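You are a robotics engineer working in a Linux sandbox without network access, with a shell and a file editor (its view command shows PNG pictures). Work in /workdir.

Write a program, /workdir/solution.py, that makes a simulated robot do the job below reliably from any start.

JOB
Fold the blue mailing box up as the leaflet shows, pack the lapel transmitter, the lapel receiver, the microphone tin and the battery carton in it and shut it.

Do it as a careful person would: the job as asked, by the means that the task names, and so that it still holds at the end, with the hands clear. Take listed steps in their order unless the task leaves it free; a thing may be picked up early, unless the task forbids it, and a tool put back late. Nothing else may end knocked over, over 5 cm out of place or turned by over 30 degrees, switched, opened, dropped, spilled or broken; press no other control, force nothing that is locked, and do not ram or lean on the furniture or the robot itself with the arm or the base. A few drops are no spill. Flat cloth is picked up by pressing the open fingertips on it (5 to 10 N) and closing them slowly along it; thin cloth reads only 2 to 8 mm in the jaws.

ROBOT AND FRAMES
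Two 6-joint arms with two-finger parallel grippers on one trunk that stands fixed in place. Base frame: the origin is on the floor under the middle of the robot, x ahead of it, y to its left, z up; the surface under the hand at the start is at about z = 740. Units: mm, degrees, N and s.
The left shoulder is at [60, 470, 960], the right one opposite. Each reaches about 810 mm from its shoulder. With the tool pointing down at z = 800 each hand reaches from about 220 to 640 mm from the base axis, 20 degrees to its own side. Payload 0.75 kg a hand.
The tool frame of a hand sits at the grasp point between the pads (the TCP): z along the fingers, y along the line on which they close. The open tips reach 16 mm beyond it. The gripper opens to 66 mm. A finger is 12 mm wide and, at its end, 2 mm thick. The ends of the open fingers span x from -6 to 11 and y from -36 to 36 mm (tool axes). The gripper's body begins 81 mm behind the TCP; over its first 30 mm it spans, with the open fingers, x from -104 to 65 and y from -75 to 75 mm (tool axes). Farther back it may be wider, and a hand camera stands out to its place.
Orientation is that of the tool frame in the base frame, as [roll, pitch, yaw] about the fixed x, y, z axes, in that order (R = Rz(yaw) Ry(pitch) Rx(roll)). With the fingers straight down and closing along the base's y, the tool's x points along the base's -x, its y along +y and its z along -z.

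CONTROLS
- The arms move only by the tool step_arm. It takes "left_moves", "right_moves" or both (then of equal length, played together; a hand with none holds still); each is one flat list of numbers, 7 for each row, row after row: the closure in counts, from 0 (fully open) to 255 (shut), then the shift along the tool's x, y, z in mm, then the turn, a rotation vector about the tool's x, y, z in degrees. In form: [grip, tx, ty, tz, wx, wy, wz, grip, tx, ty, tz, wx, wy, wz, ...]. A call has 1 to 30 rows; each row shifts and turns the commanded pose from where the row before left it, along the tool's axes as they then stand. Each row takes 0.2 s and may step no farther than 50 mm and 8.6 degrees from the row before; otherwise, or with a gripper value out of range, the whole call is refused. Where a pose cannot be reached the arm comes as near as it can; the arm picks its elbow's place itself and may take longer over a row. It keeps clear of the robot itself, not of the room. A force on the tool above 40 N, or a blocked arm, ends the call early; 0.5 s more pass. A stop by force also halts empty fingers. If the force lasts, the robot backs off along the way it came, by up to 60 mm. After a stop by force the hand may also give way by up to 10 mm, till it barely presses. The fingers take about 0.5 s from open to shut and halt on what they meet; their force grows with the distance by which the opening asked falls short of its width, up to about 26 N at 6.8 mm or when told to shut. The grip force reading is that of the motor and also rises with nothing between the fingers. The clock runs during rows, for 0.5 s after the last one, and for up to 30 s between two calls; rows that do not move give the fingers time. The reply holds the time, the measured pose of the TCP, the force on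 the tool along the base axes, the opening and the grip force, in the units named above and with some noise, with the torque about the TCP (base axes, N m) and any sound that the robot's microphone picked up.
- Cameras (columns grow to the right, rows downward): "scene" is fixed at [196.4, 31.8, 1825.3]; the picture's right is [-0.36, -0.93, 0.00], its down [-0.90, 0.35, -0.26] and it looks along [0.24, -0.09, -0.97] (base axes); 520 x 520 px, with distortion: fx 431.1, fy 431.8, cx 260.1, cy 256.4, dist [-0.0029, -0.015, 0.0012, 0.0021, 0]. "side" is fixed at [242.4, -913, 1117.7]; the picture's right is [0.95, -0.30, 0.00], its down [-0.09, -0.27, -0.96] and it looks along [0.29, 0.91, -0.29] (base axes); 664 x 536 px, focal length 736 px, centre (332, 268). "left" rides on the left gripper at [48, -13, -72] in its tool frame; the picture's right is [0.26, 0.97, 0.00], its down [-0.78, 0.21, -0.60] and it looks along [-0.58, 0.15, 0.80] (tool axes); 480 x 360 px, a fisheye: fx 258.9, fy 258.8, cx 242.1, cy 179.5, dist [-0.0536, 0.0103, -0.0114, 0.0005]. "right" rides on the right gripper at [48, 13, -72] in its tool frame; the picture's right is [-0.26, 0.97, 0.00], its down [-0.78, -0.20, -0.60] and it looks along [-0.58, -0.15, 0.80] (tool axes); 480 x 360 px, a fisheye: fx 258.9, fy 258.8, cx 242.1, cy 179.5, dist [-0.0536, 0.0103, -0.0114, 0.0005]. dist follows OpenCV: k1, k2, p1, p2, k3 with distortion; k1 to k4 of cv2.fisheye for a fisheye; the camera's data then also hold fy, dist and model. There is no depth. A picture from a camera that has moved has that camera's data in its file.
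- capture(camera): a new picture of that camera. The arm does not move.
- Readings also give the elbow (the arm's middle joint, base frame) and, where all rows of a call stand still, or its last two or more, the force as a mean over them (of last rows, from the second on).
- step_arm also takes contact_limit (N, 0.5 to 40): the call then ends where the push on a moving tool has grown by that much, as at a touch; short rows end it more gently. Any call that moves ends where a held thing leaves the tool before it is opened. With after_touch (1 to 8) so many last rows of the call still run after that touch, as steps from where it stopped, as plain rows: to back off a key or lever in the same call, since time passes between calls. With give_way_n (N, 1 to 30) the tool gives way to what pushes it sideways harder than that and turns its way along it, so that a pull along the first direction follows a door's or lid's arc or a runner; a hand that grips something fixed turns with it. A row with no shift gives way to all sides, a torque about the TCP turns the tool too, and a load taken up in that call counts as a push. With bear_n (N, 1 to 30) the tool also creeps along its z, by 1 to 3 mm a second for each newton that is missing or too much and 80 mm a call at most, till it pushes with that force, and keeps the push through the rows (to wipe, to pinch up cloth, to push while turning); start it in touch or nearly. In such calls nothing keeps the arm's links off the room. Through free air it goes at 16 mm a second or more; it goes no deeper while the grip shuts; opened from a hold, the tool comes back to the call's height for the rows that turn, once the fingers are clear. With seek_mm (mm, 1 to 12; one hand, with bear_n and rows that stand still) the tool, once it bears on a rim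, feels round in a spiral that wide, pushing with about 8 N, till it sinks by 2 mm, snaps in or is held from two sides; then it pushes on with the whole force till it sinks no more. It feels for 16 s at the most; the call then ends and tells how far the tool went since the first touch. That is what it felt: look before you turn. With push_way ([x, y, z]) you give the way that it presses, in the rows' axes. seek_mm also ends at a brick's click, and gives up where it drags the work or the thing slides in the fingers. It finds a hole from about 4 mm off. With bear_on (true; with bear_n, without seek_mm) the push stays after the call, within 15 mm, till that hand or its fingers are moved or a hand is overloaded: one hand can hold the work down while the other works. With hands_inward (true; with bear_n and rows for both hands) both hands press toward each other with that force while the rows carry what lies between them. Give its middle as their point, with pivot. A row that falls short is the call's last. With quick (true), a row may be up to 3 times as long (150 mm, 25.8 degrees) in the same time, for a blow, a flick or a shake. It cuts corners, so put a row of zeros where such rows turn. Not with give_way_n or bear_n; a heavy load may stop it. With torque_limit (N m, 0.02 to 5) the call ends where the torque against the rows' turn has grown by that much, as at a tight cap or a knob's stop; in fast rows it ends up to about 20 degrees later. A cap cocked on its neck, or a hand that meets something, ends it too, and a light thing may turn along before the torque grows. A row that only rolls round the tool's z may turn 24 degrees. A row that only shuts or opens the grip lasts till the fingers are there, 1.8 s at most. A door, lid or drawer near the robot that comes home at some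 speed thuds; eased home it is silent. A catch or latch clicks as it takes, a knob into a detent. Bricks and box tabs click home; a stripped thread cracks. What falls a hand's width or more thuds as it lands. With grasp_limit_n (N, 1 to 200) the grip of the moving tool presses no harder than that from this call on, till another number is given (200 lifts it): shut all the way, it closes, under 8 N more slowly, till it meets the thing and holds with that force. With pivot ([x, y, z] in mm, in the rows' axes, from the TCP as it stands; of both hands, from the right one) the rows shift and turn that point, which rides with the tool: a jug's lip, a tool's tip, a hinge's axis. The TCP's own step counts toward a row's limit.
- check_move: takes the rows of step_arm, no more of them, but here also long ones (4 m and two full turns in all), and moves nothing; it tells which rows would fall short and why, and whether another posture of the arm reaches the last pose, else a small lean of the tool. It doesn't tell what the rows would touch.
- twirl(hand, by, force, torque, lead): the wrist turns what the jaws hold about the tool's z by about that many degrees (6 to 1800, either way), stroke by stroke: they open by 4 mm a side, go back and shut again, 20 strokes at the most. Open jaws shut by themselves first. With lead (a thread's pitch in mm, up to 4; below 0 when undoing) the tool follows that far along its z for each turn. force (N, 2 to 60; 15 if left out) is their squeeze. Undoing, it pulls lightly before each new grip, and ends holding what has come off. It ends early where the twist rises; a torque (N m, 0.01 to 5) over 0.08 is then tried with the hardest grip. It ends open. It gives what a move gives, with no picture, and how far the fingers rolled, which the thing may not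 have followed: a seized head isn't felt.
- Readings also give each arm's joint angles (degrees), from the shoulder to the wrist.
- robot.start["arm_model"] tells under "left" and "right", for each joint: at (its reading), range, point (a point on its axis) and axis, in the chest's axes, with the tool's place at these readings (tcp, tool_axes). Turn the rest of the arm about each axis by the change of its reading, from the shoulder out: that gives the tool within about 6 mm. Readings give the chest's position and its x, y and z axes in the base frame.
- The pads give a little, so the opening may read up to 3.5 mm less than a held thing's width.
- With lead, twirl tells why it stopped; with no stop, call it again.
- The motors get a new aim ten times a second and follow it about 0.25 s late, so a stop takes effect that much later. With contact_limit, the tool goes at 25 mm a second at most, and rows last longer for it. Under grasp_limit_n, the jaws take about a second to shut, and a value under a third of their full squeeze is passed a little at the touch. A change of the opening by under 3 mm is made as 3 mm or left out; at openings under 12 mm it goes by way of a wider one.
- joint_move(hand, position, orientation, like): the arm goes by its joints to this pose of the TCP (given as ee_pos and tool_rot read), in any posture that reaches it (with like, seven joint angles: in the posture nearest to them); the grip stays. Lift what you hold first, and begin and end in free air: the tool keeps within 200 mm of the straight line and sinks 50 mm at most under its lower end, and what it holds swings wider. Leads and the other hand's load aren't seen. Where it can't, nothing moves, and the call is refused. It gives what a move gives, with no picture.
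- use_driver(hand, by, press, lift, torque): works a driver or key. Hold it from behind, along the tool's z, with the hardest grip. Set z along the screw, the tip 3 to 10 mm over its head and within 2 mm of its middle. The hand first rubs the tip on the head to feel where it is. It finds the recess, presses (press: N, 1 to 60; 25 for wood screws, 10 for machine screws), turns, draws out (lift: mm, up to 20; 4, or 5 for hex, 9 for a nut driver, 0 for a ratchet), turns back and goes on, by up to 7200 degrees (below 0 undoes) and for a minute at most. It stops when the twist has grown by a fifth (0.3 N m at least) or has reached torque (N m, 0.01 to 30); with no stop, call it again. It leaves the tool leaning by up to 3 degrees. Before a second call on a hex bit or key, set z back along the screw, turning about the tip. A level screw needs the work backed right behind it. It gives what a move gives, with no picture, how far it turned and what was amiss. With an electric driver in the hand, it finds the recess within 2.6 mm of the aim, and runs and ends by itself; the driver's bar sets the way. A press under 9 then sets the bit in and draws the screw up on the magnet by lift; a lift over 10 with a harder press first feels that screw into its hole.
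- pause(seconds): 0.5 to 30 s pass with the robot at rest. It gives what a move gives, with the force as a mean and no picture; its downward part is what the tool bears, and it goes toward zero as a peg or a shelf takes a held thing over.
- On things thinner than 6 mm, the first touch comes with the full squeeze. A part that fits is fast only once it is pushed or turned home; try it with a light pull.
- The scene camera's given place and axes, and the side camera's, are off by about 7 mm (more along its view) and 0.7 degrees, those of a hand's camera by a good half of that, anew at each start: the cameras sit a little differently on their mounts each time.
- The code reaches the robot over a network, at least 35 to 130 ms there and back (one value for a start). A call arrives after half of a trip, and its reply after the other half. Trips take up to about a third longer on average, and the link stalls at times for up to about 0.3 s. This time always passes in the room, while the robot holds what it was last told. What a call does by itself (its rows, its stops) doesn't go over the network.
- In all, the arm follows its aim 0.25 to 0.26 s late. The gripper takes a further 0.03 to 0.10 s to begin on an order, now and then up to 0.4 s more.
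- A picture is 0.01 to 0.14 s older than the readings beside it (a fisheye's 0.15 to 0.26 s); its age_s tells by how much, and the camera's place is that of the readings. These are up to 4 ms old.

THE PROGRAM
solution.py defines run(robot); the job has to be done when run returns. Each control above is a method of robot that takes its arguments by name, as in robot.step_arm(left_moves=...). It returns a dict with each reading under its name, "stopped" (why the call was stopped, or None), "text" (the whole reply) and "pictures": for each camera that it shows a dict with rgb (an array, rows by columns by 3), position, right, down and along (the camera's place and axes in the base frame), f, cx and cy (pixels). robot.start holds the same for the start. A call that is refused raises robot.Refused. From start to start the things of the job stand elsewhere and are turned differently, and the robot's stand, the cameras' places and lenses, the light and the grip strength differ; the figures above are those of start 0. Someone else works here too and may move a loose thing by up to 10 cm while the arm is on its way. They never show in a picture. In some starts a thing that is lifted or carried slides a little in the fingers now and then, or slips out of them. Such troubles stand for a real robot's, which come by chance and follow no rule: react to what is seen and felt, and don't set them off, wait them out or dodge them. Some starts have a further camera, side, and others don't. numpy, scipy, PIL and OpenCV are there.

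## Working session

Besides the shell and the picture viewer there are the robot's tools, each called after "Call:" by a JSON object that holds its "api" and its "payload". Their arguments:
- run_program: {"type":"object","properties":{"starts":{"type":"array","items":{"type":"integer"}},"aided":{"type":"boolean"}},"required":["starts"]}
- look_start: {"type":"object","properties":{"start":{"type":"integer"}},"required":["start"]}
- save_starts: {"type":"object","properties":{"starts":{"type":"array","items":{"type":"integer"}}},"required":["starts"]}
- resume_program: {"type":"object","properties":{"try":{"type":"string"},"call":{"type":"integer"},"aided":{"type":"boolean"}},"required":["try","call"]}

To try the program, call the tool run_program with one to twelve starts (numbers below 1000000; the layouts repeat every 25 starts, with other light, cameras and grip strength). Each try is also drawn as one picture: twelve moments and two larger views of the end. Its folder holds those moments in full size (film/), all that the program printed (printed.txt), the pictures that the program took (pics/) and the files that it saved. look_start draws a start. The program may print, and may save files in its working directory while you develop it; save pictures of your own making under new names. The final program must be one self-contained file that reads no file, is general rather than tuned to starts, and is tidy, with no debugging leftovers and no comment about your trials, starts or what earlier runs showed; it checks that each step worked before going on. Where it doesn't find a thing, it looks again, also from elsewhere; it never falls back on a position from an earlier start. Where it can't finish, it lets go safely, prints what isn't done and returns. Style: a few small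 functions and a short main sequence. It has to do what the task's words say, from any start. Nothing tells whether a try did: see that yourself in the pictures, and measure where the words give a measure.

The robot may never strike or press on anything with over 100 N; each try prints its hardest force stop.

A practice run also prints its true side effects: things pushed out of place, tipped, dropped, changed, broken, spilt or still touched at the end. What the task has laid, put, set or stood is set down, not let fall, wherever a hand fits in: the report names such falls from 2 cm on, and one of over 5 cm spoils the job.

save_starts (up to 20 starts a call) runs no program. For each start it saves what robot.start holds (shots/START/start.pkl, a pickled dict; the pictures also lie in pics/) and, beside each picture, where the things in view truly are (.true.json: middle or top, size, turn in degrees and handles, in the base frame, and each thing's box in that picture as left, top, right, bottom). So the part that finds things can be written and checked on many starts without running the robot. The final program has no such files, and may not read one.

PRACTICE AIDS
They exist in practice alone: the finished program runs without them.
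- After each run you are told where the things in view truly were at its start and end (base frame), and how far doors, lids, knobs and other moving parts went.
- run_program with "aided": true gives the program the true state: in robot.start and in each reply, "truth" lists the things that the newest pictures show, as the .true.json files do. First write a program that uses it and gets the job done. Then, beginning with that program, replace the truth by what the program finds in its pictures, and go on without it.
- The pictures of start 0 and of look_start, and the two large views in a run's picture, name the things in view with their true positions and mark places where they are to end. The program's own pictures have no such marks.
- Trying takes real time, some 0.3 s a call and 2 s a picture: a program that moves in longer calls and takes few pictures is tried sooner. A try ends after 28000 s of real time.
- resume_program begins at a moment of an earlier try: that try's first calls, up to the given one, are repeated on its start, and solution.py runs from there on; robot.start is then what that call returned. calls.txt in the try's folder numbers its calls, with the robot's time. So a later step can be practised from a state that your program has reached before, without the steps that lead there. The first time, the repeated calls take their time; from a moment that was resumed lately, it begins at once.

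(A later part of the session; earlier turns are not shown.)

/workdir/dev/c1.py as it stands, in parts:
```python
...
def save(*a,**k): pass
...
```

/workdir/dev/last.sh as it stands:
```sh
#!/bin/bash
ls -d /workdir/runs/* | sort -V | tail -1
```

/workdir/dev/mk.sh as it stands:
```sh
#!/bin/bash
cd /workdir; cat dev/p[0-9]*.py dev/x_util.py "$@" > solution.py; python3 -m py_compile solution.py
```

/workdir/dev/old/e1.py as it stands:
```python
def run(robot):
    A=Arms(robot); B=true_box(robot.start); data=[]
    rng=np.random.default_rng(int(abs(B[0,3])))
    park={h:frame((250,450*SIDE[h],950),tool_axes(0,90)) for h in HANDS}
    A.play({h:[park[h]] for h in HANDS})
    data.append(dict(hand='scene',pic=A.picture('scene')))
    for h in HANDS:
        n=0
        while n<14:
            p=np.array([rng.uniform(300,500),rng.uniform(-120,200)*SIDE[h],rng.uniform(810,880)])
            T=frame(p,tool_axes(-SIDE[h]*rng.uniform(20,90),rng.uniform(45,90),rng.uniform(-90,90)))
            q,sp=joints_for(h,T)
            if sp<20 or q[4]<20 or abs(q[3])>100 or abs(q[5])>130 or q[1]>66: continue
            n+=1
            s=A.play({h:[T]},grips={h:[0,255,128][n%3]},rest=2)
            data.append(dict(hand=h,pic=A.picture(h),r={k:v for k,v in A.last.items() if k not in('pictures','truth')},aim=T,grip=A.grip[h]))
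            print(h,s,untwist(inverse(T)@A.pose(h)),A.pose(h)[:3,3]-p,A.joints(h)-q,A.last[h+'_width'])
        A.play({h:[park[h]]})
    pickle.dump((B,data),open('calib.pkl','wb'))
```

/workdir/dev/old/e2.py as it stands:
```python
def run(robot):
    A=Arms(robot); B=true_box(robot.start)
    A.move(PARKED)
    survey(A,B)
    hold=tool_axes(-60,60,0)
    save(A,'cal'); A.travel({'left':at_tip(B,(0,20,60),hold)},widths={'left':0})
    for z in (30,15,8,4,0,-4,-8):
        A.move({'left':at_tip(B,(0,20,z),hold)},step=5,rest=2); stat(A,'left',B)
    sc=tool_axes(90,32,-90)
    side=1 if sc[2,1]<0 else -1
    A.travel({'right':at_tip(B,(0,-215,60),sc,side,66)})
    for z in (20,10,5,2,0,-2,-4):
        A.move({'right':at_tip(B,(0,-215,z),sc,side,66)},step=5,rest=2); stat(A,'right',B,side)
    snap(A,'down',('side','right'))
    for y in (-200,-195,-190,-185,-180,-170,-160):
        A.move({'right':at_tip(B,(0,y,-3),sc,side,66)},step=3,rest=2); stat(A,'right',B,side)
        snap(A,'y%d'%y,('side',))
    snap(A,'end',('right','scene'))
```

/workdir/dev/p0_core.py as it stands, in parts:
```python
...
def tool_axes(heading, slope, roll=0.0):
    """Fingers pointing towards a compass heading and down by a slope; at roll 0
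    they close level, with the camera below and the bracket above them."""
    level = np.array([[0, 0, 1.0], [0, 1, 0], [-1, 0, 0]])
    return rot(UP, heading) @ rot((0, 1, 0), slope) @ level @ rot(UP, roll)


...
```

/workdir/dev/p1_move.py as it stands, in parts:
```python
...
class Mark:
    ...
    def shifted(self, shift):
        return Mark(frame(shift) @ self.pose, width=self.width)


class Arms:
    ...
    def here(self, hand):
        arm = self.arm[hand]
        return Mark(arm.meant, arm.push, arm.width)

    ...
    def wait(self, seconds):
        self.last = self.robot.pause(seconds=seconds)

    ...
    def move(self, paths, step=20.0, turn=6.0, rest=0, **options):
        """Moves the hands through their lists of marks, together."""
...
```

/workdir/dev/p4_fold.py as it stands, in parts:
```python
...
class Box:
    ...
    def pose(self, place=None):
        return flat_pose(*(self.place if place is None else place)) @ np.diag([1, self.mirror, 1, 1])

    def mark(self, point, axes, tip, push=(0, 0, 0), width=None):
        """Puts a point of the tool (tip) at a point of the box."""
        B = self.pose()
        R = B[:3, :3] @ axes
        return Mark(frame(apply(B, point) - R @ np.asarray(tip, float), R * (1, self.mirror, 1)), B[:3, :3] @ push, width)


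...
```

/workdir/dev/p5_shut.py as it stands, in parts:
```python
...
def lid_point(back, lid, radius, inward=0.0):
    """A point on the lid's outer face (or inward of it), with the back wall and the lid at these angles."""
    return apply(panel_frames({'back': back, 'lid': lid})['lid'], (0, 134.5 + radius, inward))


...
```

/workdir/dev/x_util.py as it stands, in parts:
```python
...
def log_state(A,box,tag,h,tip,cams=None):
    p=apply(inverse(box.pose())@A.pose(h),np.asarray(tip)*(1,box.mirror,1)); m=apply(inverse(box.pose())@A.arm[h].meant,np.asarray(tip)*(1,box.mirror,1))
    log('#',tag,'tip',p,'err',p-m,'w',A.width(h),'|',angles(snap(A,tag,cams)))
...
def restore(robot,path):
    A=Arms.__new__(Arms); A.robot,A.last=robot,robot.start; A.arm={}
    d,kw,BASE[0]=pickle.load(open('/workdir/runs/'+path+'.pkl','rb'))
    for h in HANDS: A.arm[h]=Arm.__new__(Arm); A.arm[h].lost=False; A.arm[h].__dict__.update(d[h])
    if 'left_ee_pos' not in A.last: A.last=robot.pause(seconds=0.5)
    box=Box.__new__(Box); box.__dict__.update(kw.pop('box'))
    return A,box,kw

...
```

```bash
cd /workdir; cat dev/p5_shut.py dev/x_util.py dev/e1.py dev/e2.py
```

```text
# ---------------------------------------------------------------- shutting

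def lid_point(back, lid, radius, inward=0.0):
    """A point on the lid's outer face (or inward of it), with the back wall and the lid at these angles."""
    return apply(panel_frames({'back': back, 'lid': lid})['lid'], (0, 134.5 + radius, inward))


def press_rim(arms, box, force):
    axes = tool_axes(90, 48)
    tip = fingertip(axes)
    arms.travel({box.front_hand: box.mark((0, -77, 80), axes, tip, width=40)})
    arms.move({box.front_hand: [box.mark((0, -77, 59), axes, tip), box.mark((0, -77, 56), axes, tip, -4 * UP)]}, step=6, rest=1)
    arms.move({box.front_hand: box.mark((0, -77, 56), axes, tip, (0, 2, -force))}, rest=2)
    log_state(arms, box, 'rim', box.front_hand, tip)


def raise_lid(arms, box):
    """Swings the lid off the table by a wing."""
    hand = box.lid_hand

    def on_wing(back, width, off=0.0):
        T, axes = panel_frames({'back': back})['lid'], tool_axes(-90, 59)
        return box.mark(apply(T, (-96, 195, 20) - off * axes[:, 2]), T[:3, :3] @ axes, (3.5, 0, 15), width=width)
    arms.travel({hand: on_wing(0, 34, 50)})
    arms.move({hand: [on_wing(0, 34), on_wing(0, 0)]}, step=10, rest=3)
    log_state(arms, box, 'gripped', hand, (3.5, 0, 15))
    arms.move({hand: [on_wing(a, 0) for a in range(5, 56, 5)]}, step=10, rest=5)
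    log_state(arms, box, 'lifted', hand, (3.5, 0, 15), ('scene', 'side'))
    arms.move({hand: [on_wing(a, 0) for a in (46, 37, 28)] + [on_wing(28, 34)] * 2 + [on_wing(28, 34, 50)]}, step=12)
    log_state(arms, box, 'let go', hand, (3.5, 0, 15), ('scene', 'side'))


def behind_lid(box, angle, radius, force=0.0):
    back, (c, s) = min(angle, 88), cos_sin(angle)
    axes = tool_axes(np.interp(angle, (90, 150), (-85, -68)), np.interp(angle, (20, 150), (42, 56)))
    return box.mark(lid_point(back, angle - back, radius), axes, (3.5, 0, 15), force * np.array([0, -s, c]), 0)


def shut_lid(arms, box):
    hand, holder = box.lid_hand, box.front_hand
    arms.travel({hand: behind_lid(box, 4, 200)}, clear=TABLE + 170)
    arms.move({hand: [behind_lid(box, 5, 125)] + [behind_lid(box, a, np.interp(a, (15, 60), (120, 105)), 1) for a in range(15, 91, 15)]}, step=12, rest=2)
    log_state(arms, box, 'upright', hand, (3.5, 0, 15), ('scene', 'side'))
    for group in ((100, 110, 120), (135, 145), (153,), (160,), (166,), (172,), (180,)):
        if group[-1] == 153:
            save(arms, 'over', box=box)
            arms.move({holder: [arms.here(holder).shifted((0, 0, 0)), arms.here(holder).shifted(box.pose()[:3, :3] @ (0, -40, 15))]}, step=10)
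        if not arms.move({hand: [behind_lid(box, a, 105, 1.5) for a in group]}, step=10, rest=1):
            return
        log_state(arms, box, 'shut %d' % group[-1], hand, (3.5, 0, 15), ('scene', 'side'))
    arms.move({hand: behind_lid(box, 180, 105, 8)}, rest=3)
    log_state(arms, box, 'pressed', hand, (3.5, 0, 15), ('scene', 'side'))
    save(arms, 'pressed', box=box)
    arms.wait(3)
    let_go(arms, hand)
    log_state(arms, box, 'off', hand, (3.5, 0, 15), ('scene', 'side'))
    arms.wait(10)
    log_state(arms, box, 'later', hand, (3.5, 0, 15), ('scene', 'side'))

import pickle, os
np.set_printoptions(precision=1,suppress=True,linewidth=200)
SHORT={'left':'L','right':'R','front':'F','back':'B','wall':'w','lid wing':'wing','inner':'in','lid flap':'flap',' ':''}
def truth(r):
    return {t['name'].replace('blue mailing box','box').replace('box ',''):t for t in r.get('truth',[])}
def short(k):
    for a,b in SHORT.items(): k=k.replace(a,b)
    return k
def angles(r):
    t=truth(r); b=t.get('box',{})
    return '%s %s%s '%(b.get('centre',[0])[:2],b.get('yaw'),' tilt %s'%b['tilt'] if b.get('tilt') else '')+' '.join('%s=%d'%(short(k),round(v['now'])) for k,v in sorted(t.items()) if 'now' in v and abs(v['now'])>1.5)
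LOG=open('log.txt','a')
def log(*a):
    print(*[round(v,2) if isinstance(v,float) else v for v in a],file=LOG,flush=True)
CAMS=['scene']
def snap(A,tag,cams=None):
    t={}
    for c in cams or CAMS:
        try: r=A.robot.capture(camera=c)
        except A.robot.Refused: continue
        t.update({x['name']:x for x in r.get('truth',[])})
        cv2.imwrite('s_%03d_%s_%s.png'%(len([f for f in os.listdir('.') if f.startswith('s_')]),tag.replace(' ','_'),c),r['pictures'][c]['rgb'][...,::-1])
    return {'truth':list(t.values())}
def log_state(A,box,tag,h,tip,cams=None):
    p=apply(inverse(box.pose())@A.pose(h),np.asarray(tip)*(1,box.mirror,1)); m=apply(inverse(box.pose())@A.arm[h].meant,np.asarray(tip)*(1,box.mirror,1))
    log('#',tag,'tip',p,'err',p-m,'w',A.width(h),'|',angles(snap(A,tag,cams)))
def true_place(r):
    t=truth(r); b=t['box']; ys=[]
    for k,v in t.items():
        if k in('front wall','back wall') and 'axis' in v:
            a=np.degrees(np.arctan2(v['axis'][1],v['axis'][0])); ys.append(b['yaw']+(a-b['yaw']+90)%180-90)
    yaw=wrap(np.mean(ys+[b['yaw']])); m=1 if abs(yaw)<90 else -1
    return b['centre'][0],b['centre'][1],yaw if m>0 else wrap(yaw+180),m
def locate(A,box):
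    box.place=np.array(true_place(snap(A,'locate',('scene','side')))[:3])
BASE=[0]
def save(A,name,**kw):
    pickle.dump(({h:a.__dict__ for h,a in A.arm.items()},{k:(v.__dict__ if isinstance(v,Box) else v) for k,v in kw.items()},BASE[0]+A.robot._n-1),open(name+'.pkl','wb')); log('saved',name,'resume at',BASE[0]+A.robot._n-1)
def restore(robot,path):
    A=Arms.__new__(Arms); A.robot,A.last=robot,robot.start; A.arm={}
    d,kw,BASE[0]=pickle.load(open('/workdir/runs/'+path+'.pkl','rb'))
    for h in HANDS: A.arm[h]=Arm.__new__(Arm); A.arm[h].lost=False; A.arm[h].__dict__.update(d[h])
    if 'left_ee_pos' not in A.last: A.last=robot.pause(seconds=0.5)
    box=Box.__new__(Box); box.__dict__.update(kw.pop('box'))
    return A,box,kw

STD=('stops so far','stopped','text','clock','chest position','chest axes','truth','pictures')
def log_reply(A):
    r=A.last; odd={k:v for k,v in r.items() if k not in STD and not k.startswith(('left_','right_')) and 'joints allow' not in k}
    if odd or r['stopped']: log('!! call',BASE[0]+A.robot._n-1,str(odd)[:130])
def run(robot):
    A=Arms(robot); park(A,*HANDS)
    box=Box(*true_place(snap(A,'start',('scene',))))
    survey(A,box.pose()); save(A,'calibrated',box=box)
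    drag(A,box,work_place(box)); log_state(A,box,'dragged','left',np.zeros(3)); locate(A,box); save(A,'dragged',box=box)
    raise_side(A,box,1); save(A,'far',box=box)
    raise_side(A,box,-1); park(A,*HANDS); save(A,'near',box=box)
    turn_ears(A,box,-1); turn_ears(A,box,1); save(A,'ears',box=box)
def run(robot):
    A,box,_=restore(robot,'046_start10/slid')
    press_rim(A,box,18); raise_lid(A,box); shut_lid(A,box); save(A,'shut',box=box)
```

```bash
cd /workdir; R=$(dev/last.sh); echo $R; ls $R; cat $R/log.txt; cat dev/t_check.py; cat dev/mont.py
```

```text
/workdir/runs/048_start10
calls.txt
film
film.png
log.txt
over.pkl
pics
pressed.pkl
printed.txt
s_000_rim_scene.png
s_001_gripped_scene.png
s_002_lifted_scene.png
s_003_lifted_side.png
s_004_let_go_scene.png
s_005_let_go_side.png
s_006_upright_scene.png
s_007_upright_side.png
s_008_shut_120_scene.png
s_009_shut_120_side.png
s_010_shut_145_scene.png
s_011_shut_145_side.png
s_012_shut_153_scene.png
s_013_shut_153_side.png
s_014_shut_160_scene.png
s_015_shut_160_side.png
s_016_shut_166_scene.png
s_017_shut_166_side.png
s_018_shut_172_scene.png
s_019_shut_172_side.png
s_020_shut_180_scene.png
s_021_shut_180_side.png
s_022_pressed_scene.png
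s_023_pressed_side.png
s_024_off_scene.png
s_025_off_side.png
s_026_later_scene.png
s_027_later_side.png
shut.pkl
solution.py
# rim tip [ -2.7 -76.7  57.3] err [-2.7  0.3  1.3] w 39.8 | [411.0, -66.0] 0.0 Fw=90 inw=88 LBear=86 LFear=90 Lside=89 RBear=85 RFear=90 Rside=90 wtop=91
# gripped tip [-95.6 195.4  19.8] err [ 0.4  0.4 -0.2] w 1.9 | [412.0, -66.0] 0.0 Fw=90 inw=88 LBear=86 LFear=90 Lwing=91 Lside=89 flap=95 RFear=90 wtop=91
# lifted tip [-95.7 135.7 104.1] err [ 0.3  4.4 -0.9] w 1.9 | [412.0, -66.0] 0.0 tilt 2 Bw=47 Fw=90 inw=88 LBear=86 LFear=90 Lwing=91 Lside=89 lid=7 flap=95 RFear=90 Rside=90 wtop=91
# let go tip [-94.4 176.8 119.7] err [ 1.6  1.3 -1.3] w 33.9 | [412.0, -66.0] 0.0 Bw=12 Fw=90 inw=88 LBear=86 Lwing=89 Lside=89 flap=95 Rside=90 wtop=91
# upright tip [  2.5  88.2 158.8] err [ 2.5  3.6 -0.4] w 0.0 | [416.0, -70.0] -2.0 Bw=83 Fw=90 inw=88 Lwing=89 Lside=89 lid=10 flap=95 Rwing=87 Rside=90 wtop=91
# shut 120 tip [  5.4  37.  144.8] err [ 5.4  5.  -1.1] w 0.0 | [416.0, -70.0] -2.0 Bw=90 Fw=90 inw=88 Lwing=89 Lside=89 lid=27 flap=95 Rwing=87 Rside=90 wtop=91
# shut 145 tip [  3.3   0.6 114.8] err [ 3.3  2.6 -0.7] w 0.0 | [416.0, -69.0] -2.0 Bw=90 Fw=90 inw=88 Lwing=89 Lside=89 lid=53 flap=95 Rwing=88 Rside=90 wtop=91
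saved over resume at 385
# shut 153 tip [  2.8  -6.9 103.3] err [2.8 2.7 0.3] w 0.0 | [416.0, -70.0] -2.0 Bw=90 Fw=90 inw=88 LBear=90 Lwing=89 Lside=89 lid=61 flap=95 Rwing=88 wtop=91
# shut 160 tip [  3.6 -13.7  92.4] err [3.6 1.2 1. ] w 0.0 | [417.0, -72.0] -2.0 Bw=90 Fw=90 inw=88 LBear=90 Lwing=89 Lside=89 lid=68 flap=95 Rwing=88 Rside=90 wtop=91
# shut 166 tip [  4.4 -17.9  85.8] err [4.4 0.3 4.9] w 0.0 | [418.0, -74.0] -2.0 Bw=90 Fw=90 inw=88 LBear=90 Lwing=89 Lside=89 lid=72 flap=95 Rwing=88 Rside=90 wtop=91
# shut 172 tip [  7.4 -23.4  85.6] err [ 7.4 -2.9 15.4] w 0.0 | [421.0, -80.0] -2.0 Bw=90 Fw=90 inw=88 LBear=90 Lwing=89 Lside=89 lid=72 flap=95 Rwing=88 Rside=90 wtop=91
# shut 180 tip [ 10.6 -29.9  85.6] err [10.6 -8.2 30. ] w 0.0 | [424.0, -87.0] -2.0 Bw=90 Fw=89 inw=88 LBear=90 Lwing=89 Lside=89 lid=72 flap=95 Rwing=88 Rside=90 wtop=91
# pressed tip [ 10.7 -29.7  85.8] err [10.7 -8.  30.2] w 0.0 | [424.0, -87.0] -2.0 Bw=90 Fw=89 inw=88 LBear=90 Lwing=89 Lside=89 lid=72 flap=95 Rwing=88 Rside=90 wtop=91
saved pressed resume at 404
# off tip [  3.8 -19.  128.1] err [3.8 2.7 2.6] w 0.0 | [419.0, -121.0] -1.0 Bw=75 Fw=90 inw=88 LBear=89 Lwing=89 Lside=89 lid=56 flap=91 Rwing=87 wtop=91
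# later tip [  3.6 -20.4 132.6] err [3.6 1.2 7. ] w 0.0 | [419.0, -122.0] -1.0 Bw=74 Fw=90 inw=88 LBear=88 Lwing=89 Lside=89 lid=56 flap=91 Rwing=87 wtop=91
saved shut resume at 411
# offline check of paths: reach, joint ranges, clearances
import sys,glob,os,pickle
os.chdir('/tmp'); src=''.join(open(f).read() for f in sorted(glob.glob('/workdir/dev/p[0-9]*.py'))+['/workdir/dev/x_util.py']); exec(src)
from scipy.spatial import cKDTree
REC=[]
class Fake(Arms):
    def __init__(s):
        st=pickle.load(open('/workdir/shots/10/start.pkl','rb')); s.last=st; s.arm={h:Arm(h,st) for h in HANDS}
        for h in HANDS:
            def spy(T,push,a=s.arm[h],f=s.arm[h].order_for):
                o=f(T,push); REC.append((a.hand,T,a.posture,a.width)); return o
            s.arm[h].order_for=spy
    def send(s,orders,**o):
        for h in orders: s.arm[h].told=orders[h][-1][0]
        per={h:[r for r in REC if r[0]==h] for h in HANDS}; REC.clear()
        n=max(len(p) for p in per.values())
        for i in range(n):
            STEPS.append({h:(per[h][min(i,len(per[h])-1)][1:] if per[h] else (s.arm[h].meant,s.arm[h].posture,s.arm[h].width)) for h in HANDS})
        return True
    def find_aim(s,h): s.arm[h].lost=False
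    def wait(s,t): pass
    def width(s,h): return s.arm[h].width
    def pose(s,h): return s.arm[h].meant
STEPS=[]
def locate(*a,**k): return True
def log_state(A,box,tag,*a,**k):
    if tag in TAGS: report(tag,box)
TAGS=[]
def panel_cloud(box):
    P=[]
    for n,T in panel_frames(box.folds).items():
        c=np.array(PANELS[n][3],np.float32); g=np.stack(np.meshgrid(np.arange(c[:,0].min(),c[:,0].max()+1,4),np.arange(c[:,1].min(),c[:,1].max()+1,4)),-1).reshape(-1,2)
        g=g[[cv2.pointPolygonTest(c,(float(x),float(y)),False)>=0 for x,y in g]]; P.append(apply(box.pose()@T,np.c_[g,np.full(len(g),1.3)]))
    return np.concatenate(P)
def report(tag,box=None):
    out=tag+': rows %d'%len(STEPS); hh=(1e9,0); cloud=cKDTree(panel_cloud(box)) if box else None
    for i,S in enumerate(STEPS):
        P={h:apply(S[h][0],hand_points(S[h][2])) for h in HANDS}; Bl={h:arm_balls(h,S[h][1]) for h in HANDS}
        d=min(cKDTree(P['left']).query(P['right'])[0].min(),cKDTree(P['left']).query(Bl['right'])[0].min()-35,cKDTree(P['right']).query(Bl['left'])[0].min()-35)
        hh=min(hh,(round(d),i))
    out+=' hands %s'%(hh,)
    for h in HANDS:
        Q=np.array([S[h][1] for S in STEPS]); sp=min(joints_for(h,S[h][0])[1] for S in STEPS)
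        Bd=np.array([apply(S[h][0],BODY) for S in STEPS]); p=Bd.reshape(-1,3)
        plate=np.hypot(np.maximum(p[:,0]-178,0),np.maximum(p[:,2]-833,0)).min(); leaf=((610-p[:,0])*0.8+(p[:,2]-740)*0.6)[np.abs(p[:,1])<380].min() if (np.abs(p[:,1])<380).any() else 999
        out+='\n   %-5s spare %3d q2max %3d q4 %4d..%4d q5 %4d..%4d q6 %4d..%4d jump %3d | body z %3d plate %3d leaflet %3d'%(h,sp,Q[:,1].max(),Q[:,3].min(),Q[:,3].max(),Q[:,4].min(),Q[:,4].max(),Q[:,5].min(),Q[:,5].max(),np.abs(np.diff(Q,axis=0)).max() if len(Q)>1 else 0,p[:,2].min()-740,plate,leaf)
        if cloud: out+=' card %3d'%cloud.query(p)[0].min()
    print(out); STEPS.clear()
A=Fake(); A.move(PARKED); STEPS.clear()
box=Box(388,-31,0.8,1)
exec(open(sys.argv[1] if os.path.isabs(sys.argv[1]) else '/workdir/'+sys.argv[1]).read())
import sys
from PIL import Image, ImageDraw
def mont(files,out,cols=2,scale=1.0):
    ims=[Image.open(f).convert('RGB') for f in files]
    ims=[i.resize((int(i.width*scale),int(i.height*scale)),Image.LANCZOS) for i in ims]
    w=max(i.width for i in ims);h=max(i.height for i in ims)
    M=Image.new('RGB',(w*cols,h*((len(ims)+cols-1)//cols)))
    for k,i in enumerate(ims):
        ImageDraw.Draw(i).text((2,2),files[k].split('/')[-1],fill=(255,255,0)); M.paste(i,((k%cols)*w,(k//cols)*h))
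    M.save(out)
if __name__=="__main__":
    import os
    if os.path.exists("/tmp/m.png"): os.remove("/tmp/m.png")
    mont(sys.argv[3:],'/tmp/m.png',int(sys.argv[1]),float(sys.argv[2]))
```

View /workdir/start0/pics/000_scene.png

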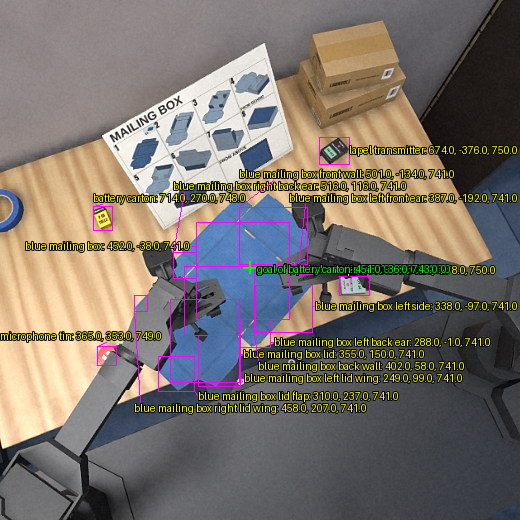

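```bash
cd /workdir; R=$(dev/last.sh); python3 - <<'E'
from PIL import Image
import glob
R='/workdir/runs/048_start10/'
fs=[R+f for f in ['s_011_shut_145_side.png','s_015_shut_160_side.png','s_017_shut_166_side.png','s_025_off_side.png']]
M=Image.new('RGB',(1200,900))
for k,f in enumerate(fs):
    i=Image.open(f); print(i.size); 
    M.paste(i.resize((600,450)),((k%2)*600,(k//2)*450))
M.save('/tmp/m.png')
E
```

```text
(664, 536)
(664, 536)
(664, 536)
(664, 536)
```

View /tmp/m.png

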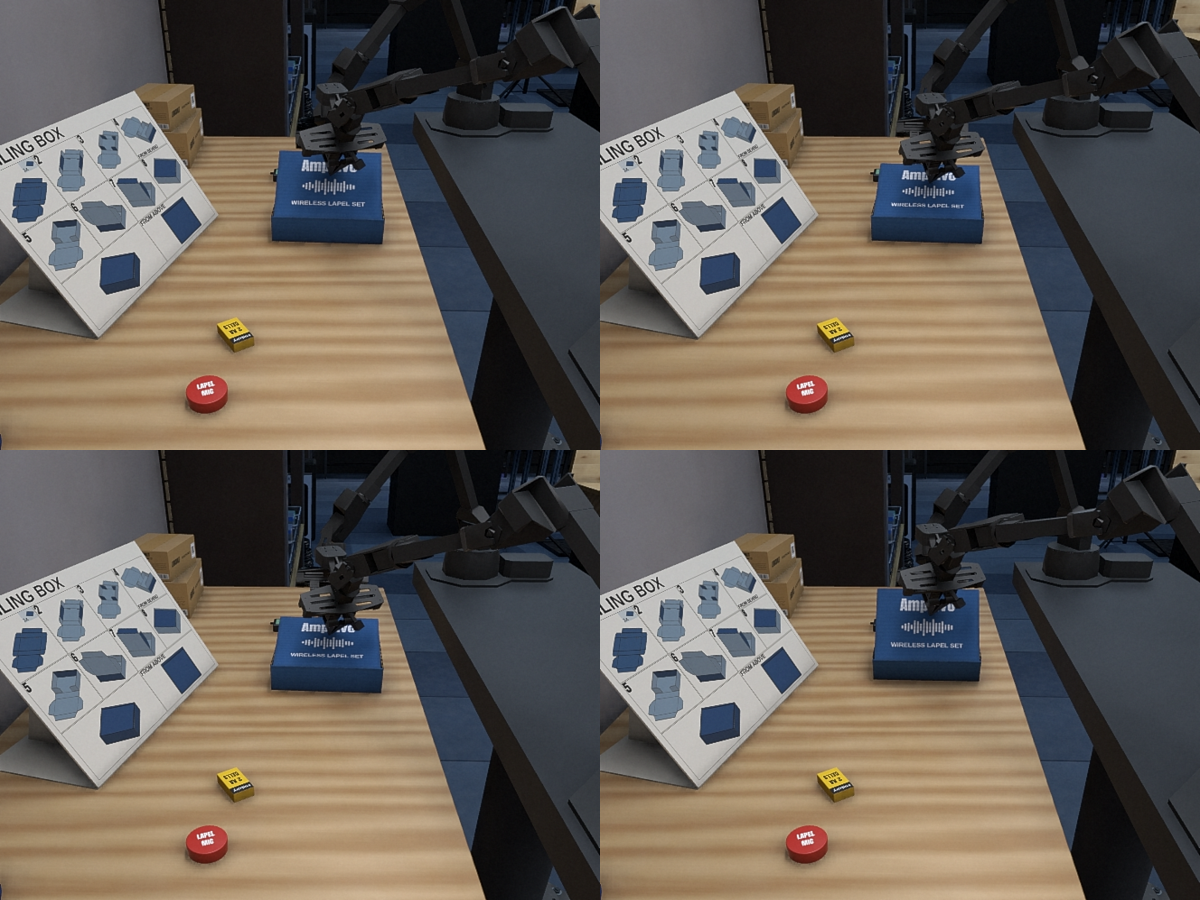

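```bash
cd /workdir; cat > dev/e2.py <<'E'
def on_lid(box, angle, back, radius, push=(0,0,0)):
    axes = tool_axes(np.interp(angle, (90, 150), (-85, -68)), np.interp(angle, (20, 150), (42, 56)))
    return box.mark(lid_point(back, angle - back, radius), axes, (3.5, 0, 15), push, 0)
def run(robot):
    A,box,_=restore(robot,'048_start10/over')
    hand, holder = box.lid_hand, box.front_hand
    box.place=np.array([416,-69,-2.])
    A.move({holder: [A.here(holder).shifted((0, 0, 0)), A.here(holder).shifted(box.pose()[:3, :3] @ (0, -50, 15))]}, step=10)
    st=lambda t: log_state(A,box,t,hand,(3.5,0,15),('scene',))
    st('free')
    for a,b in ((150,84),(155,76),(160,74),(165,74),(170,76),(173,82),(176,88),(180,90)):
        A.move({hand:on_lid(box,a,b,105,(0,0,-1.5))},step=6,rest=1); st('at %d %d'%(a,b))
    A.move({hand:on_lid(box,180,90,105,(0,-1,-8))},rest=3); st('pressed')
    save(A,'pressed',box=box)
    A.wait(3)
    A.move({hand:[on_lid(box,180,90,105),on_lid(box,175,90,105)]},rest=2); st('off1')
    A.move({hand:[on_lid(box,160,90,105),on_lid(box,140,90,105)]},rest=2); st('off2')
    A.wait(10); log_state(A,box,'later',hand,(3.5,0,15),('scene','side'))
E
dev/mk.sh dev/e2.py
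```

```text
(no output)
```

Call:
{"api": "resume_program", "payload": {"try": "048_start10", "call": 385, "aided": true}}

```text
start 10: the program ran to its end; ended at 714 s after 28 calls; force stops 0; side effects: lapel box lid is still touched; picture: runs/049_start10/film.png
truly, at the start (base frame, mm): blue mailing box middle [388.0, -31.0, 741.0], turned 1.0 degrees; lapel transmitter middle [514.0, -312.0, 750.0], turned -90.0 degrees; blue mailing box inside top [388.0, -30.0, 743.0], turned 1.0 degrees; lapel receiver middle [383.0, -343.0, 750.0], turned -22.0 degrees; microphone tin middle [565.0, 422.0, 749.0], turned -160.0 degrees; battery carton middle [548.0, 304.0, 748.0], turned 34.0 degrees; blue mailing box front wall middle [389.0, -140.0, 741.0], turned to -0.0 degrees (shut 90.0, open 0.0); blue mailing box left lid wing middle [268.0, 182.0, 741.0], turned to 0.0 degrees (shut 90.0, open 0.0); blue mailing box lid middle [385.0, 180.0, 741.0], turned to 0.0 degrees (shut 90.0, open 0.0); blue mailing box back wall middle [387.0, 77.0, 741.0], turned to -0.0 degrees (shut 90.0, open 0.0); blue mailing box wall top middle [390.0, -170.0, 741.0], turned to -0.0 degrees (shut 90.0, open 0.0); blue mailing box left back ear middle [259.0, 74.0, 741.0], turned to 0.0 degrees (shut 90.0, open 0.0); blue mailing box left front ear middle [261.0, -141.0, 741.0], turned to -0.0 degrees (shut 90.0, open 0.0); blue mailing box inner wall middle [390.0, -199.0, 741.0], turned to -0.0 degrees (shut 90.0, open 0.0); blue mailing box left side middle [260.0, -33.0, 741.0], turned to 0.0 degrees (shut 90.0, open 0.0); blue mailing box lid flap middle [384.0, 278.0, 741.0], turned to 0.0 degrees (shut 90.0, open 0.0)
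truly, at the end (base frame, mm): blue mailing box middle [424.0, -125.0, 741.0], turned -2.0 degrees; lapel transmitter middle [514.0, -312.0, 750.0], turned -90.0 degrees; lapel receiver middle [383.0, -343.0, 750.0], turned -22.0 degrees; microphone tin middle [565.0, 422.0, 749.0], turned -160.0 degrees; battery carton middle [548.0, 304.0, 748.0], turned 34.0 degrees; blue mailing box lid middle [426.0, -63.0, 857.0], turned to 51.8 degrees (shut 90.0, open 0.0); blue mailing box wall top middle [421.0, -203.0, 794.0], turned to 91.1 degrees (shut 90.0, open 0.0); blue mailing box inner wall middle [421.0, -200.0, 768.0], turned to 88.1 degrees (shut 90.0, open 0.0); blue mailing box front wall middle [421.0, -207.0, 768.0], turned to 89.5 degrees (shut 90.0, open 0.0); blue mailing box lid flap middle [424.0, -120.0, 910.0], turned to 94.3 degrees (shut 90.0, open 0.0); blue mailing box left lid wing middle [328.0, -79.0, 849.0], turned to 89.1 degrees (shut 90.0, open 0.0); blue mailing box right lid wing middle [523.0, -86.0, 850.0], turned to 87.2 degrees (shut 90.0, open 0.0); blue mailing box back wall middle [427.0, -34.0, 766.0], turned to 68.6 degrees (shut 90.0, open 0.0); blue mailing box left side middle [322.0, -121.0, 768.0], turned to 89.4 degrees (shut 90.0, open 0.0); blue mailing box left back ear middle [354.0, -43.0, 768.0], turned to 88.2 degrees (shut 90.0, open 0.0); blue mailing box right back ear middle [499.0, -48.0, 768.0], turned to 88.4 degrees (shut 90.0, open 0.0)
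truly, parts that move: blue mailing box front wall turns from 90 (shut) to 0 (open) degrees: -0 at the start, -0 to 90.5 on the way, 89.5 at the end; blue mailing box left lid wing turns from 90 (shut) to 0 (open) degrees: 0 at the start, 0 to 91.4 on the way, 89.1 at the end; blue mailing box lid turns from 90 (shut) to 0 (open) degrees: 0 at the start, -1.4 to 73.4 on the way, 51.8 at the end; blue mailing box back wall turns from 90 (shut) to 0 (open) degrees: -0 at the start, -0 to 90.5 on the way, 68.6 at the end; blue mailing box wall top turns from 90 (shut) to 0 (open) degrees: -0 at the start, -0 to 91.2 on the way, 91.1 at the end; blue mailing box left back ear turns from 90 (shut) to 0 (open) degrees: 0 at the start, 0 to 90 on the way, 88.2 at the end; blue mailing box left front ear turns from 90 (shut) to 0 (open) degrees: -0 at the start, -0 to 90.3 on the way, 90.1 at the end; blue mailing box inner wall turns from 90 (shut) to 0 (open) degrees: -0 at the start, -0 to 88.4 on the way, 88.1 at the end
```

```bash
cd /workdir; R=$(dev/last.sh); echo $R; cat $R/log.txt
```

```text
/workdir/runs/049_start10
# free tip [ -1.9   3.  114.4] err [ 3.1  2.1 -1.1] w 0.0 | [416.0, -70.0] -2.0 Bw=90 Fw=90 inw=88 LBear=90 Lwing=89 Lside=89 lid=53 flap=95 Rwing=88 wtop=91
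# at 150 84 tip [  0.8  -1.  106.5] err [ 0.8  2.3 -1.2] w 0.0 | [417.0, -70.0] -2.0 Bw=90 Fw=90 inw=88 LBear=90 Lwing=89 Lside=89 lid=58 flap=95 Rwing=88 Rside=90 wtop=91
# at 155 76 tip [ 2.2  1.  97.9] err [ 2.2  1.3 -0.4] w 0.0 | [417.0, -70.0] -2.0 Bw=90 Fw=90 inw=88 Lwing=89 lid=62 flap=95 RBear=90 Rwing=88 Rside=90 wtop=91
# at 160 74 tip [ 3.2  0.7 87.9] err [ 3.2  2.9 -1.5] w 0.0 | [417.0, -70.0] -2.0 Bw=90 Fw=90 inw=88 Lwing=89 lid=69 flap=95 RBear=90 Rwing=88 Rside=90 wtop=91
# at 165 74 tip [ 4.4 -3.2 82.9] err [4.4 1.7 2.2] w 0.0 | [418.0, -72.0] -2.0 Bw=90 Fw=90 inw=88 Lwing=89 Lside=89 lid=72 flap=95 RBear=90 Rwing=88 Rside=90 wtop=91
# at 170 76 tip [ 7.6 -9.5 82.4] err [ 7.6 -0.6 10.2] w 0.0 | [421.0, -79.0] -2.0 Bw=90 Fw=90 inw=88 Lwing=89 Lside=89 lid=72 flap=95 RBear=90 Rwing=88 Rside=90 wtop=91
# at 173 82 tip [ 10.3 -14.8  82.2] err [10.3  0.4 14.3] w 0.0 | [423.0, -85.0] -2.0 Bw=90 Fw=90 inw=88 Lwing=89 Lside=89 lid=72 flap=95 RBear=90 Rwing=88 Rside=90 wtop=91
# at 176 88 tip [ 13.  -21.5  82.3] err [13.  -0.2 19.4] w 0.0 | [426.0, -92.0] -2.0 Bw=90 Fw=90 inw=88 Lwing=89 lid=72 flap=95 RBear=90 Rwing=88 Rside=90 wtop=91
# at 180 90 tip [ 14.9 -25.7  82.4] err [14.9 -2.2 26.8] w 0.0 | [428.0, -96.0] -1.0 Bw=90 Fw=90 inw=88 Lwing=89 lid=72 flap=95 RBear=90 Rwing=88 Rside=90 wtop=91
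# pressed tip [ 15.1 -25.5  82.4] err [15.1 -2.  26.8] w 0.0 | [428.0, -97.0] -1.0 Bw=90 Fw=89 inw=88 Lwing=89 lid=72 flap=95 RBear=90 Rwing=88 Rside=90 wtop=91
saved pressed resume at 405
# off1 tip [ 11.9 -22.4  81.9] err [11.9  0.6 17.1] w 0.0 | [427.0, -96.0] -1.0 Bw=90 Fw=90 inw=88 LBear=90 Lwing=89 Lside=89 lid=73 flap=94 Rwing=88 wtop=91
# off2 tip [  6.6   6.7 124.2] err [6.6 4.8 1.4] w 0.0 | [424.0, -125.0] -2.0 Bw=69 Fw=90 inw=88 LBear=88 Lwing=89 Lside=89 lid=52 flap=94 Rwing=87 wtop=91
# later tip [  6.1   7.7 125.2] err [6.1 5.8 2.4] w 0.0 | [424.0, -125.0] -2.0 Bw=69 Fw=90 inw=88 LBear=88 Lwing=89 Lside=89 lid=52 flap=94 Rwing=87 wtop=91
```

```bash
cd /workdir; cat > dev/e2.py <<'E'
def on_lid(box, angle, back, radius, push=(0,0,0)):
    axes = tool_axes(np.interp(angle, (90, 150), (-85, -68)), np.interp(angle, (20, 150), (42, 56)))
    return box.mark(lid_point(back, angle - back, radius), axes, (3.5, 0, 15), push, 0)
def run(robot):
    A,box,_=restore(robot,'048_start10/over')
    hand, holder = box.lid_hand, box.front_hand
    box.place=np.array([416,-69,-2.])
    ax=tool_axes(90,42)
    tuck=lambda y,z,push=(0,0,0): box.mark((0,y,z),ax,(3.5,0,15),push,0)
    A.move({holder: [A.here(holder).shifted((0, 0, 0)), A.here(holder).shifted(box.pose()[:3, :3] @ (0, -30, 15)), tuck(-95,76)]}, step=10)
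    st=lambda t: log_state(A,box,t,hand,(3.5,0,15),('scene',))
    s2=lambda t: log_state(A,box,t,holder,(3.5,0,15),('scene',))
    for a in (152,159):
        A.move({hand:on_lid(box,a,90,99,(0,0,-1.5))},step=6,rest=1); st('at %d'%a)
    for y in (-72,-67,-62):
        A.move({holder:tuck(y,76,(0,1,0))},step=6,rest=1); s2('tuck %d'%y)
    for a in (163,167):
        A.move({hand:on_lid(box,a,90,99,(0,0,-1.5))},step=6,rest=1); st('at %d'%a)
    A.move({holder:tuck(-100,80)},step=6,rest=1); s2('out')
    for a in (172,176,180):
        A.move({hand:on_lid(box,a,90,99,(0,0,-1.5))},step=6,rest=1); st('at %d'%a)
    A.move({hand:on_lid(box,180,90,99,(0,0,-8))},rest=3); st('pressed')
    save(A,'pressed',box=box)
    A.wait(3)
    A.move({hand:[on_lid(box,180,90,99),on_lid(box,175,90,99)]},rest=2); st('off1')
    A.move({hand:[on_lid(box,165,90,99)]},rest=2); st('off2')
    A.move({hand:[on_lid(box,150,90,99)]},rest=2); st('off3')
    A.wait(10); log_state(A,box,'later',hand,(3.5,0,15),('scene','side'))
E
dev/mk.sh dev/e2.py
```

```text
(no output)
```

Call:
{"api": "resume_program", "payload": {"try": "048_start10", "call": 385, "aided": true}}

```text
start 10: the program ran to its end; ended at 720 s after 35 calls; force stops 0; side effects: lapel box lid is still touched; picture: runs/050_start10/film.png
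truly, at the start (base frame, mm): blue mailing box middle [388.0, -31.0, 741.0], turned 1.0 degrees; lapel transmitter middle [514.0, -312.0, 750.0], turned -90.0 degrees; blue mailing box inside top [388.0, -30.0, 743.0], turned 1.0 degrees; lapel receiver middle [383.0, -343.0, 750.0], turned -22.0 degrees; microphone tin middle [565.0, 422.0, 749.0], turned -160.0 degrees; battery carton middle [548.0, 304.0, 748.0], turned 34.0 degrees; blue mailing box front wall middle [389.0, -140.0, 741.0], turned to -0.0 degrees (shut 90.0, open 0.0); blue mailing box left lid wing middle [268.0, 182.0, 741.0], turned to 0.0 degrees (shut 90.0, open 0.0); blue mailing box lid middle [385.0, 180.0, 741.0], turned to 0.0 degrees (shut 90.0, open 0.0); blue mailing box back wall middle [387.0, 77.0, 741.0], turned to -0.0 degrees (shut 90.0, open 0.0); blue mailing box wall top middle [390.0, -170.0, 741.0], turned to -0.0 degrees (shut 90.0, open 0.0); blue mailing box left back ear middle [259.0, 74.0, 741.0], turned to 0.0 degrees (shut 90.0, open 0.0); blue mailing box left front ear middle [261.0, -141.0, 741.0], turned to -0.0 degrees (shut 90.0, open 0.0); blue mailing box inner wall middle [390.0, -199.0, 741.0], turned to -0.0 degrees (shut 90.0, open 0.0); blue mailing box left side middle [260.0, -33.0, 741.0], turned to 0.0 degrees (shut 90.0, open 0.0); blue mailing box lid flap middle [384.0, 278.0, 741.0], turned to 0.0 degrees (shut 90.0, open 0.0)
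truly, at the end (base frame, mm): blue mailing box middle [420.0, -73.0, 741.0], turned -2.0 degrees; lapel transmitter middle [514.0, -312.0, 750.0], turned -90.0 degrees; lapel receiver middle [383.0, -343.0, 750.0], turned -22.0 degrees; microphone tin middle [565.0, 422.0, 749.0], turned -160.0 degrees; battery carton middle [548.0, 304.0, 748.0], turned 34.0 degrees; blue mailing box lid middle [421.0, -51.0, 834.0], turned to 64.8 degrees (shut 90.0, open 0.0); blue mailing box wall top middle [417.0, -151.0, 794.0], turned to 91.0 degrees (shut 90.0, open 0.0); blue mailing box lid flap middle [418.0, -125.0, 854.0], turned to 96.0 degrees (shut 90.0, open 0.0); blue mailing box front wall middle [417.0, -154.0, 768.0], turned to 89.5 degrees (shut 90.0, open 0.0); blue mailing box inner wall middle [417.0, -147.0, 768.0], turned to 88.2 degrees (shut 90.0, open 0.0); blue mailing box left lid wing middle [323.0, -61.0, 818.0], turned to 89.1 degrees (shut 90.0, open 0.0); blue mailing box right lid wing middle [518.0, -68.0, 818.0], turned to 88.0 degrees (shut 90.0, open 0.0); blue mailing box back wall middle [423.0, 12.0, 768.0], turned to 83.7 degrees (shut 90.0, open 0.0); blue mailing box left back ear middle [351.0, 9.0, 768.0], turned to 89.2 degrees (shut 90.0, open 0.0); blue mailing box left side middle [318.0, -69.0, 768.0], turned to 89.5 degrees (shut 90.0, open 0.0); blue mailing box right back ear middle [495.0, 3.0, 768.0], turned to 89.2 degrees (shut 90.0, open 0.0)
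truly, parts that move: blue mailing box front wall turns from 90 (shut) to 0 (open) degrees: -0 at the start, -0 to 90.5 on the way, 89.5 at the end; blue mailing box left lid wing turns from 90 (shut) to 0 (open) degrees: 0 at the start, 0 to 89.1 on the way, 89.1 at the end; blue mailing box lid turns from 90 (shut) to 0 (open) degrees: 0 at the start, 0 to 92.2 on the way, 64.8 at the end; blue mailing box back wall turns from 90 (shut) to 0 (open) degrees: -0 at the start, -0 to 90.5 on the way, 83.7 at the end; blue mailing box wall top turns from 90 (shut) to 0 (open) degrees: -0 at the start, -0 to 91.2 on the way, 91 at the end; blue mailing box left back ear turns from 90 (shut) to 0 (open) degrees: 0 at the start, 0 to 90 on the way, 89.2 at the end; blue mailing box left front ear turns from 90 (shut) to 0 (open) degrees: -0 at the start, -0 to -0 on the way, -0 at the end; blue mailing box inner wall turns from 90 (shut) to 0 (open) degrees: -0 at the start, -0 to 88.2 on the way, 88.2 at the end
```

```bash
cd /workdir; R=$(dev/last.sh); echo $R; cat $R/log.txt
```

```text
/workdir/runs/050_start10
# at 152 tip [  0.9  -2.8 100.4] err [ 0.9  2.5 -1.5] w 0.0 | [416.0, -70.0] -2.0 Bw=90 Fw=90 inw=88 LBear=90 Lwing=89 Lside=89 lid=62 flap=95 Rwing=88 Rside=90 wtop=91
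# at 159 tip [ 3.3 -8.  90.6] err [ 3.3  2.5 -0.4] w 0.0 | [418.0, -71.0] -2.0 Bw=90 Fw=90 inw=88 Lwing=89 Lside=89 lid=69 flap=95 RBear=90 Rwing=88 Rside=90 wtop=91
# tuck -72 tip [ -0.4 -73.4  76.3] err [-0.4 -1.4  0.3] w 0.0 | [418.0, -71.0] -2.0 Bw=90 Fw=90 inw=88 Lwing=89 Lside=89 lid=69 flap=102 RBear=90 Rwing=88 Rside=90 wtop=91
# tuck -67 tip [  0.2 -69.5  76.2] err [ 0.2 -2.5  0.2] w 0.0 | [418.0, -71.0] -2.0 Bw=90 Fw=90 inw=88 Lwing=89 Lside=89 lid=69 flap=110 RBear=90 Rwing=88 Rside=90 wtop=91
# tuck -62 tip [  0.1 -64.6  75.8] err [ 0.1 -2.6 -0.2] w 0.0 | [418.0, -71.0] -2.0 Bw=90 Fw=90 inw=88 Lwing=89 Lside=89 lid=69 flap=120 RBear=90 Rwing=88 Rside=90 wtop=91
# at 163 tip [ 4.1 -9.3 84.1] err [ 4.1  3.5 -0.4] w 0.0 | [419.0, -70.0] -2.0 Bw=90 Fw=90 inw=88 Lwing=89 Lside=89 lid=73 flap=126 RBear=90 Rwing=88 Rside=90 wtop=91
# at 167 tip [  5.6 -10.7  81.1] err [5.6 4.  3.3] w 0.0 | [420.0, -70.0] -2.0 Bw=90 Fw=90 inw=88 Lwing=89 Lside=89 lid=75 flap=133 RBear=90 Rwing=88 Rside=90 wtop=91
# out tip [  -1.2 -100.6   79.6] err [-1.2 -0.6 -0.4] w 0.0 | [420.0, -70.0] -2.0 Bw=90 Fw=90 inw=88 Lwing=89 Lside=89 lid=77 flap=98 RBear=90 Rwing=88 Rside=90 wtop=91
# at 172 tip [  5.1 -12.8  69.5] err [5.1 3.6 0.1] w 0.0 | [420.0, -70.0] -2.0 Bw=90 Fw=90 LBear=90 Lwing=89 Lside=89 lid=83 flap=96 RBear=90 Rwing=88 Rside=90 wtop=91
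# at 176 tip [  3.5 -15.5  62.6] err [3.5 1.6 0.1] w 0.0 | [420.0, -72.0] -2.0 Bw=90 Fw=90 inw=88 LBear=90 Lwing=89 Lside=89 lid=87 flap=96 Rwing=88 Rside=90 wtop=91
# at 180 tip [  3.5 -15.6  55.6] err [3.5 1.9 0. ] w 0.0 | [420.0, -72.0] -2.0 Bw=90 Fw=90 inw=88 LBear=90 Lwing=89 Lside=89 lid=91 flap=96 Rwing=88 Rside=90 wtop=91
# pressed tip [  3.6 -15.4  54.3] err [ 3.6  2.1 -1.3] w 0.0 | [420.0, -72.0] -2.0 Bw=90 Fw=90 inw=88 LBear=90 Lwing=89 Lside=90 lid=92 flap=96 Rwing=88 Rside=90 wtop=91
saved pressed resume at 410
# off1 tip [  3.8 -16.3  68.9] err [3.8 0.7 4.7] w 0.0 | [420.0, -72.0] -2.0 Bw=88 Fw=90 inw=88 LBear=90 Lwing=89 Lside=90 lid=86 flap=96 Rwing=88 Rside=90 wtop=91
# off2 tip [  2.1 -11.7  83.2] err [2.1 2.1 2.1] w 0.0 | [420.0, -72.0] -2.0 Bw=86 Fw=90 inw=88 LBear=89 Lwing=89 Lside=90 lid=78 flap=96 Rwing=88 Rside=90 wtop=91
# off3 tip [  4.3  -0.2 106.3] err [4.3 3.4 1.4] w 0.0 | [420.0, -73.0] -2.0 Bw=84 Fw=90 inw=88 LBear=89 Lwing=89 Lside=90 lid=66 flap=96 RBear=89 Rwing=88 wtop=91
# later tip [  4.    0.7 107.6] err [4.  4.3 2.7] w 0.0 | [420.0, -73.0] -2.0 Bw=84 Fw=90 inw=88 LBear=89 Lwing=89 Lside=90 lid=65 flap=96 RBear=89 Rwing=88 wtop=91
```

```bash
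cd /workdir; cat > dev/e2.py <<'E'
def on_lid(box, angle, back, radius, push=(0,0,0)):
    axes = tool_axes(np.interp(angle, (90, 150), (-85, -68)), np.interp(angle, (20, 150), (42, 56)))
    return box.mark(lid_point(back, angle - back, radius), axes, (3.5, 0, 15), push, 0)
def run(robot):
    A,box,_=restore(robot,'050_start10/pressed')
    hand, holder = box.lid_hand, box.front_hand
    st=lambda t: log_state(A,box,t,hand,(3.5,0,15),('scene',))
    for hold in (1,30,30*4):
        for _ in range(max(1,hold//30)): A.wait(min(hold,30))
        A.move({hand:[on_lid(box,a,90,99) for a in (180,165,150,135,120,110)]},step=10,rest=2); st('off after %d'%hold)
        A.wait(10); st('later')
        A.move({hand:[on_lid(box,a,90,99,(0,0,-1.5)) for a in (120,135,150,159)]},step=10,rest=2)
        ax=tool_axes(90,42)
        tuck=lambda y,z,push=(0,0,0): box.mark((0,y,z),ax,(3.5,0,15),push,0)
        A.move({holder:tuck(-72,76,(0,1,0))},step=10,rest=1)
        A.move({hand:on_lid(box,167,90,99,(0,0,-1.5))},step=6,rest=1)
        A.move({holder:tuck(-120,80)},step=10)
        A.move({hand:[on_lid(box,180,90,99,(0,0,-1.5)),on_lid(box,180,90,99,(0,0,-8))]},step=6,rest=1); st('pressed')
E
dev/mk.sh dev/e2.py
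```

```text
(no output)
```

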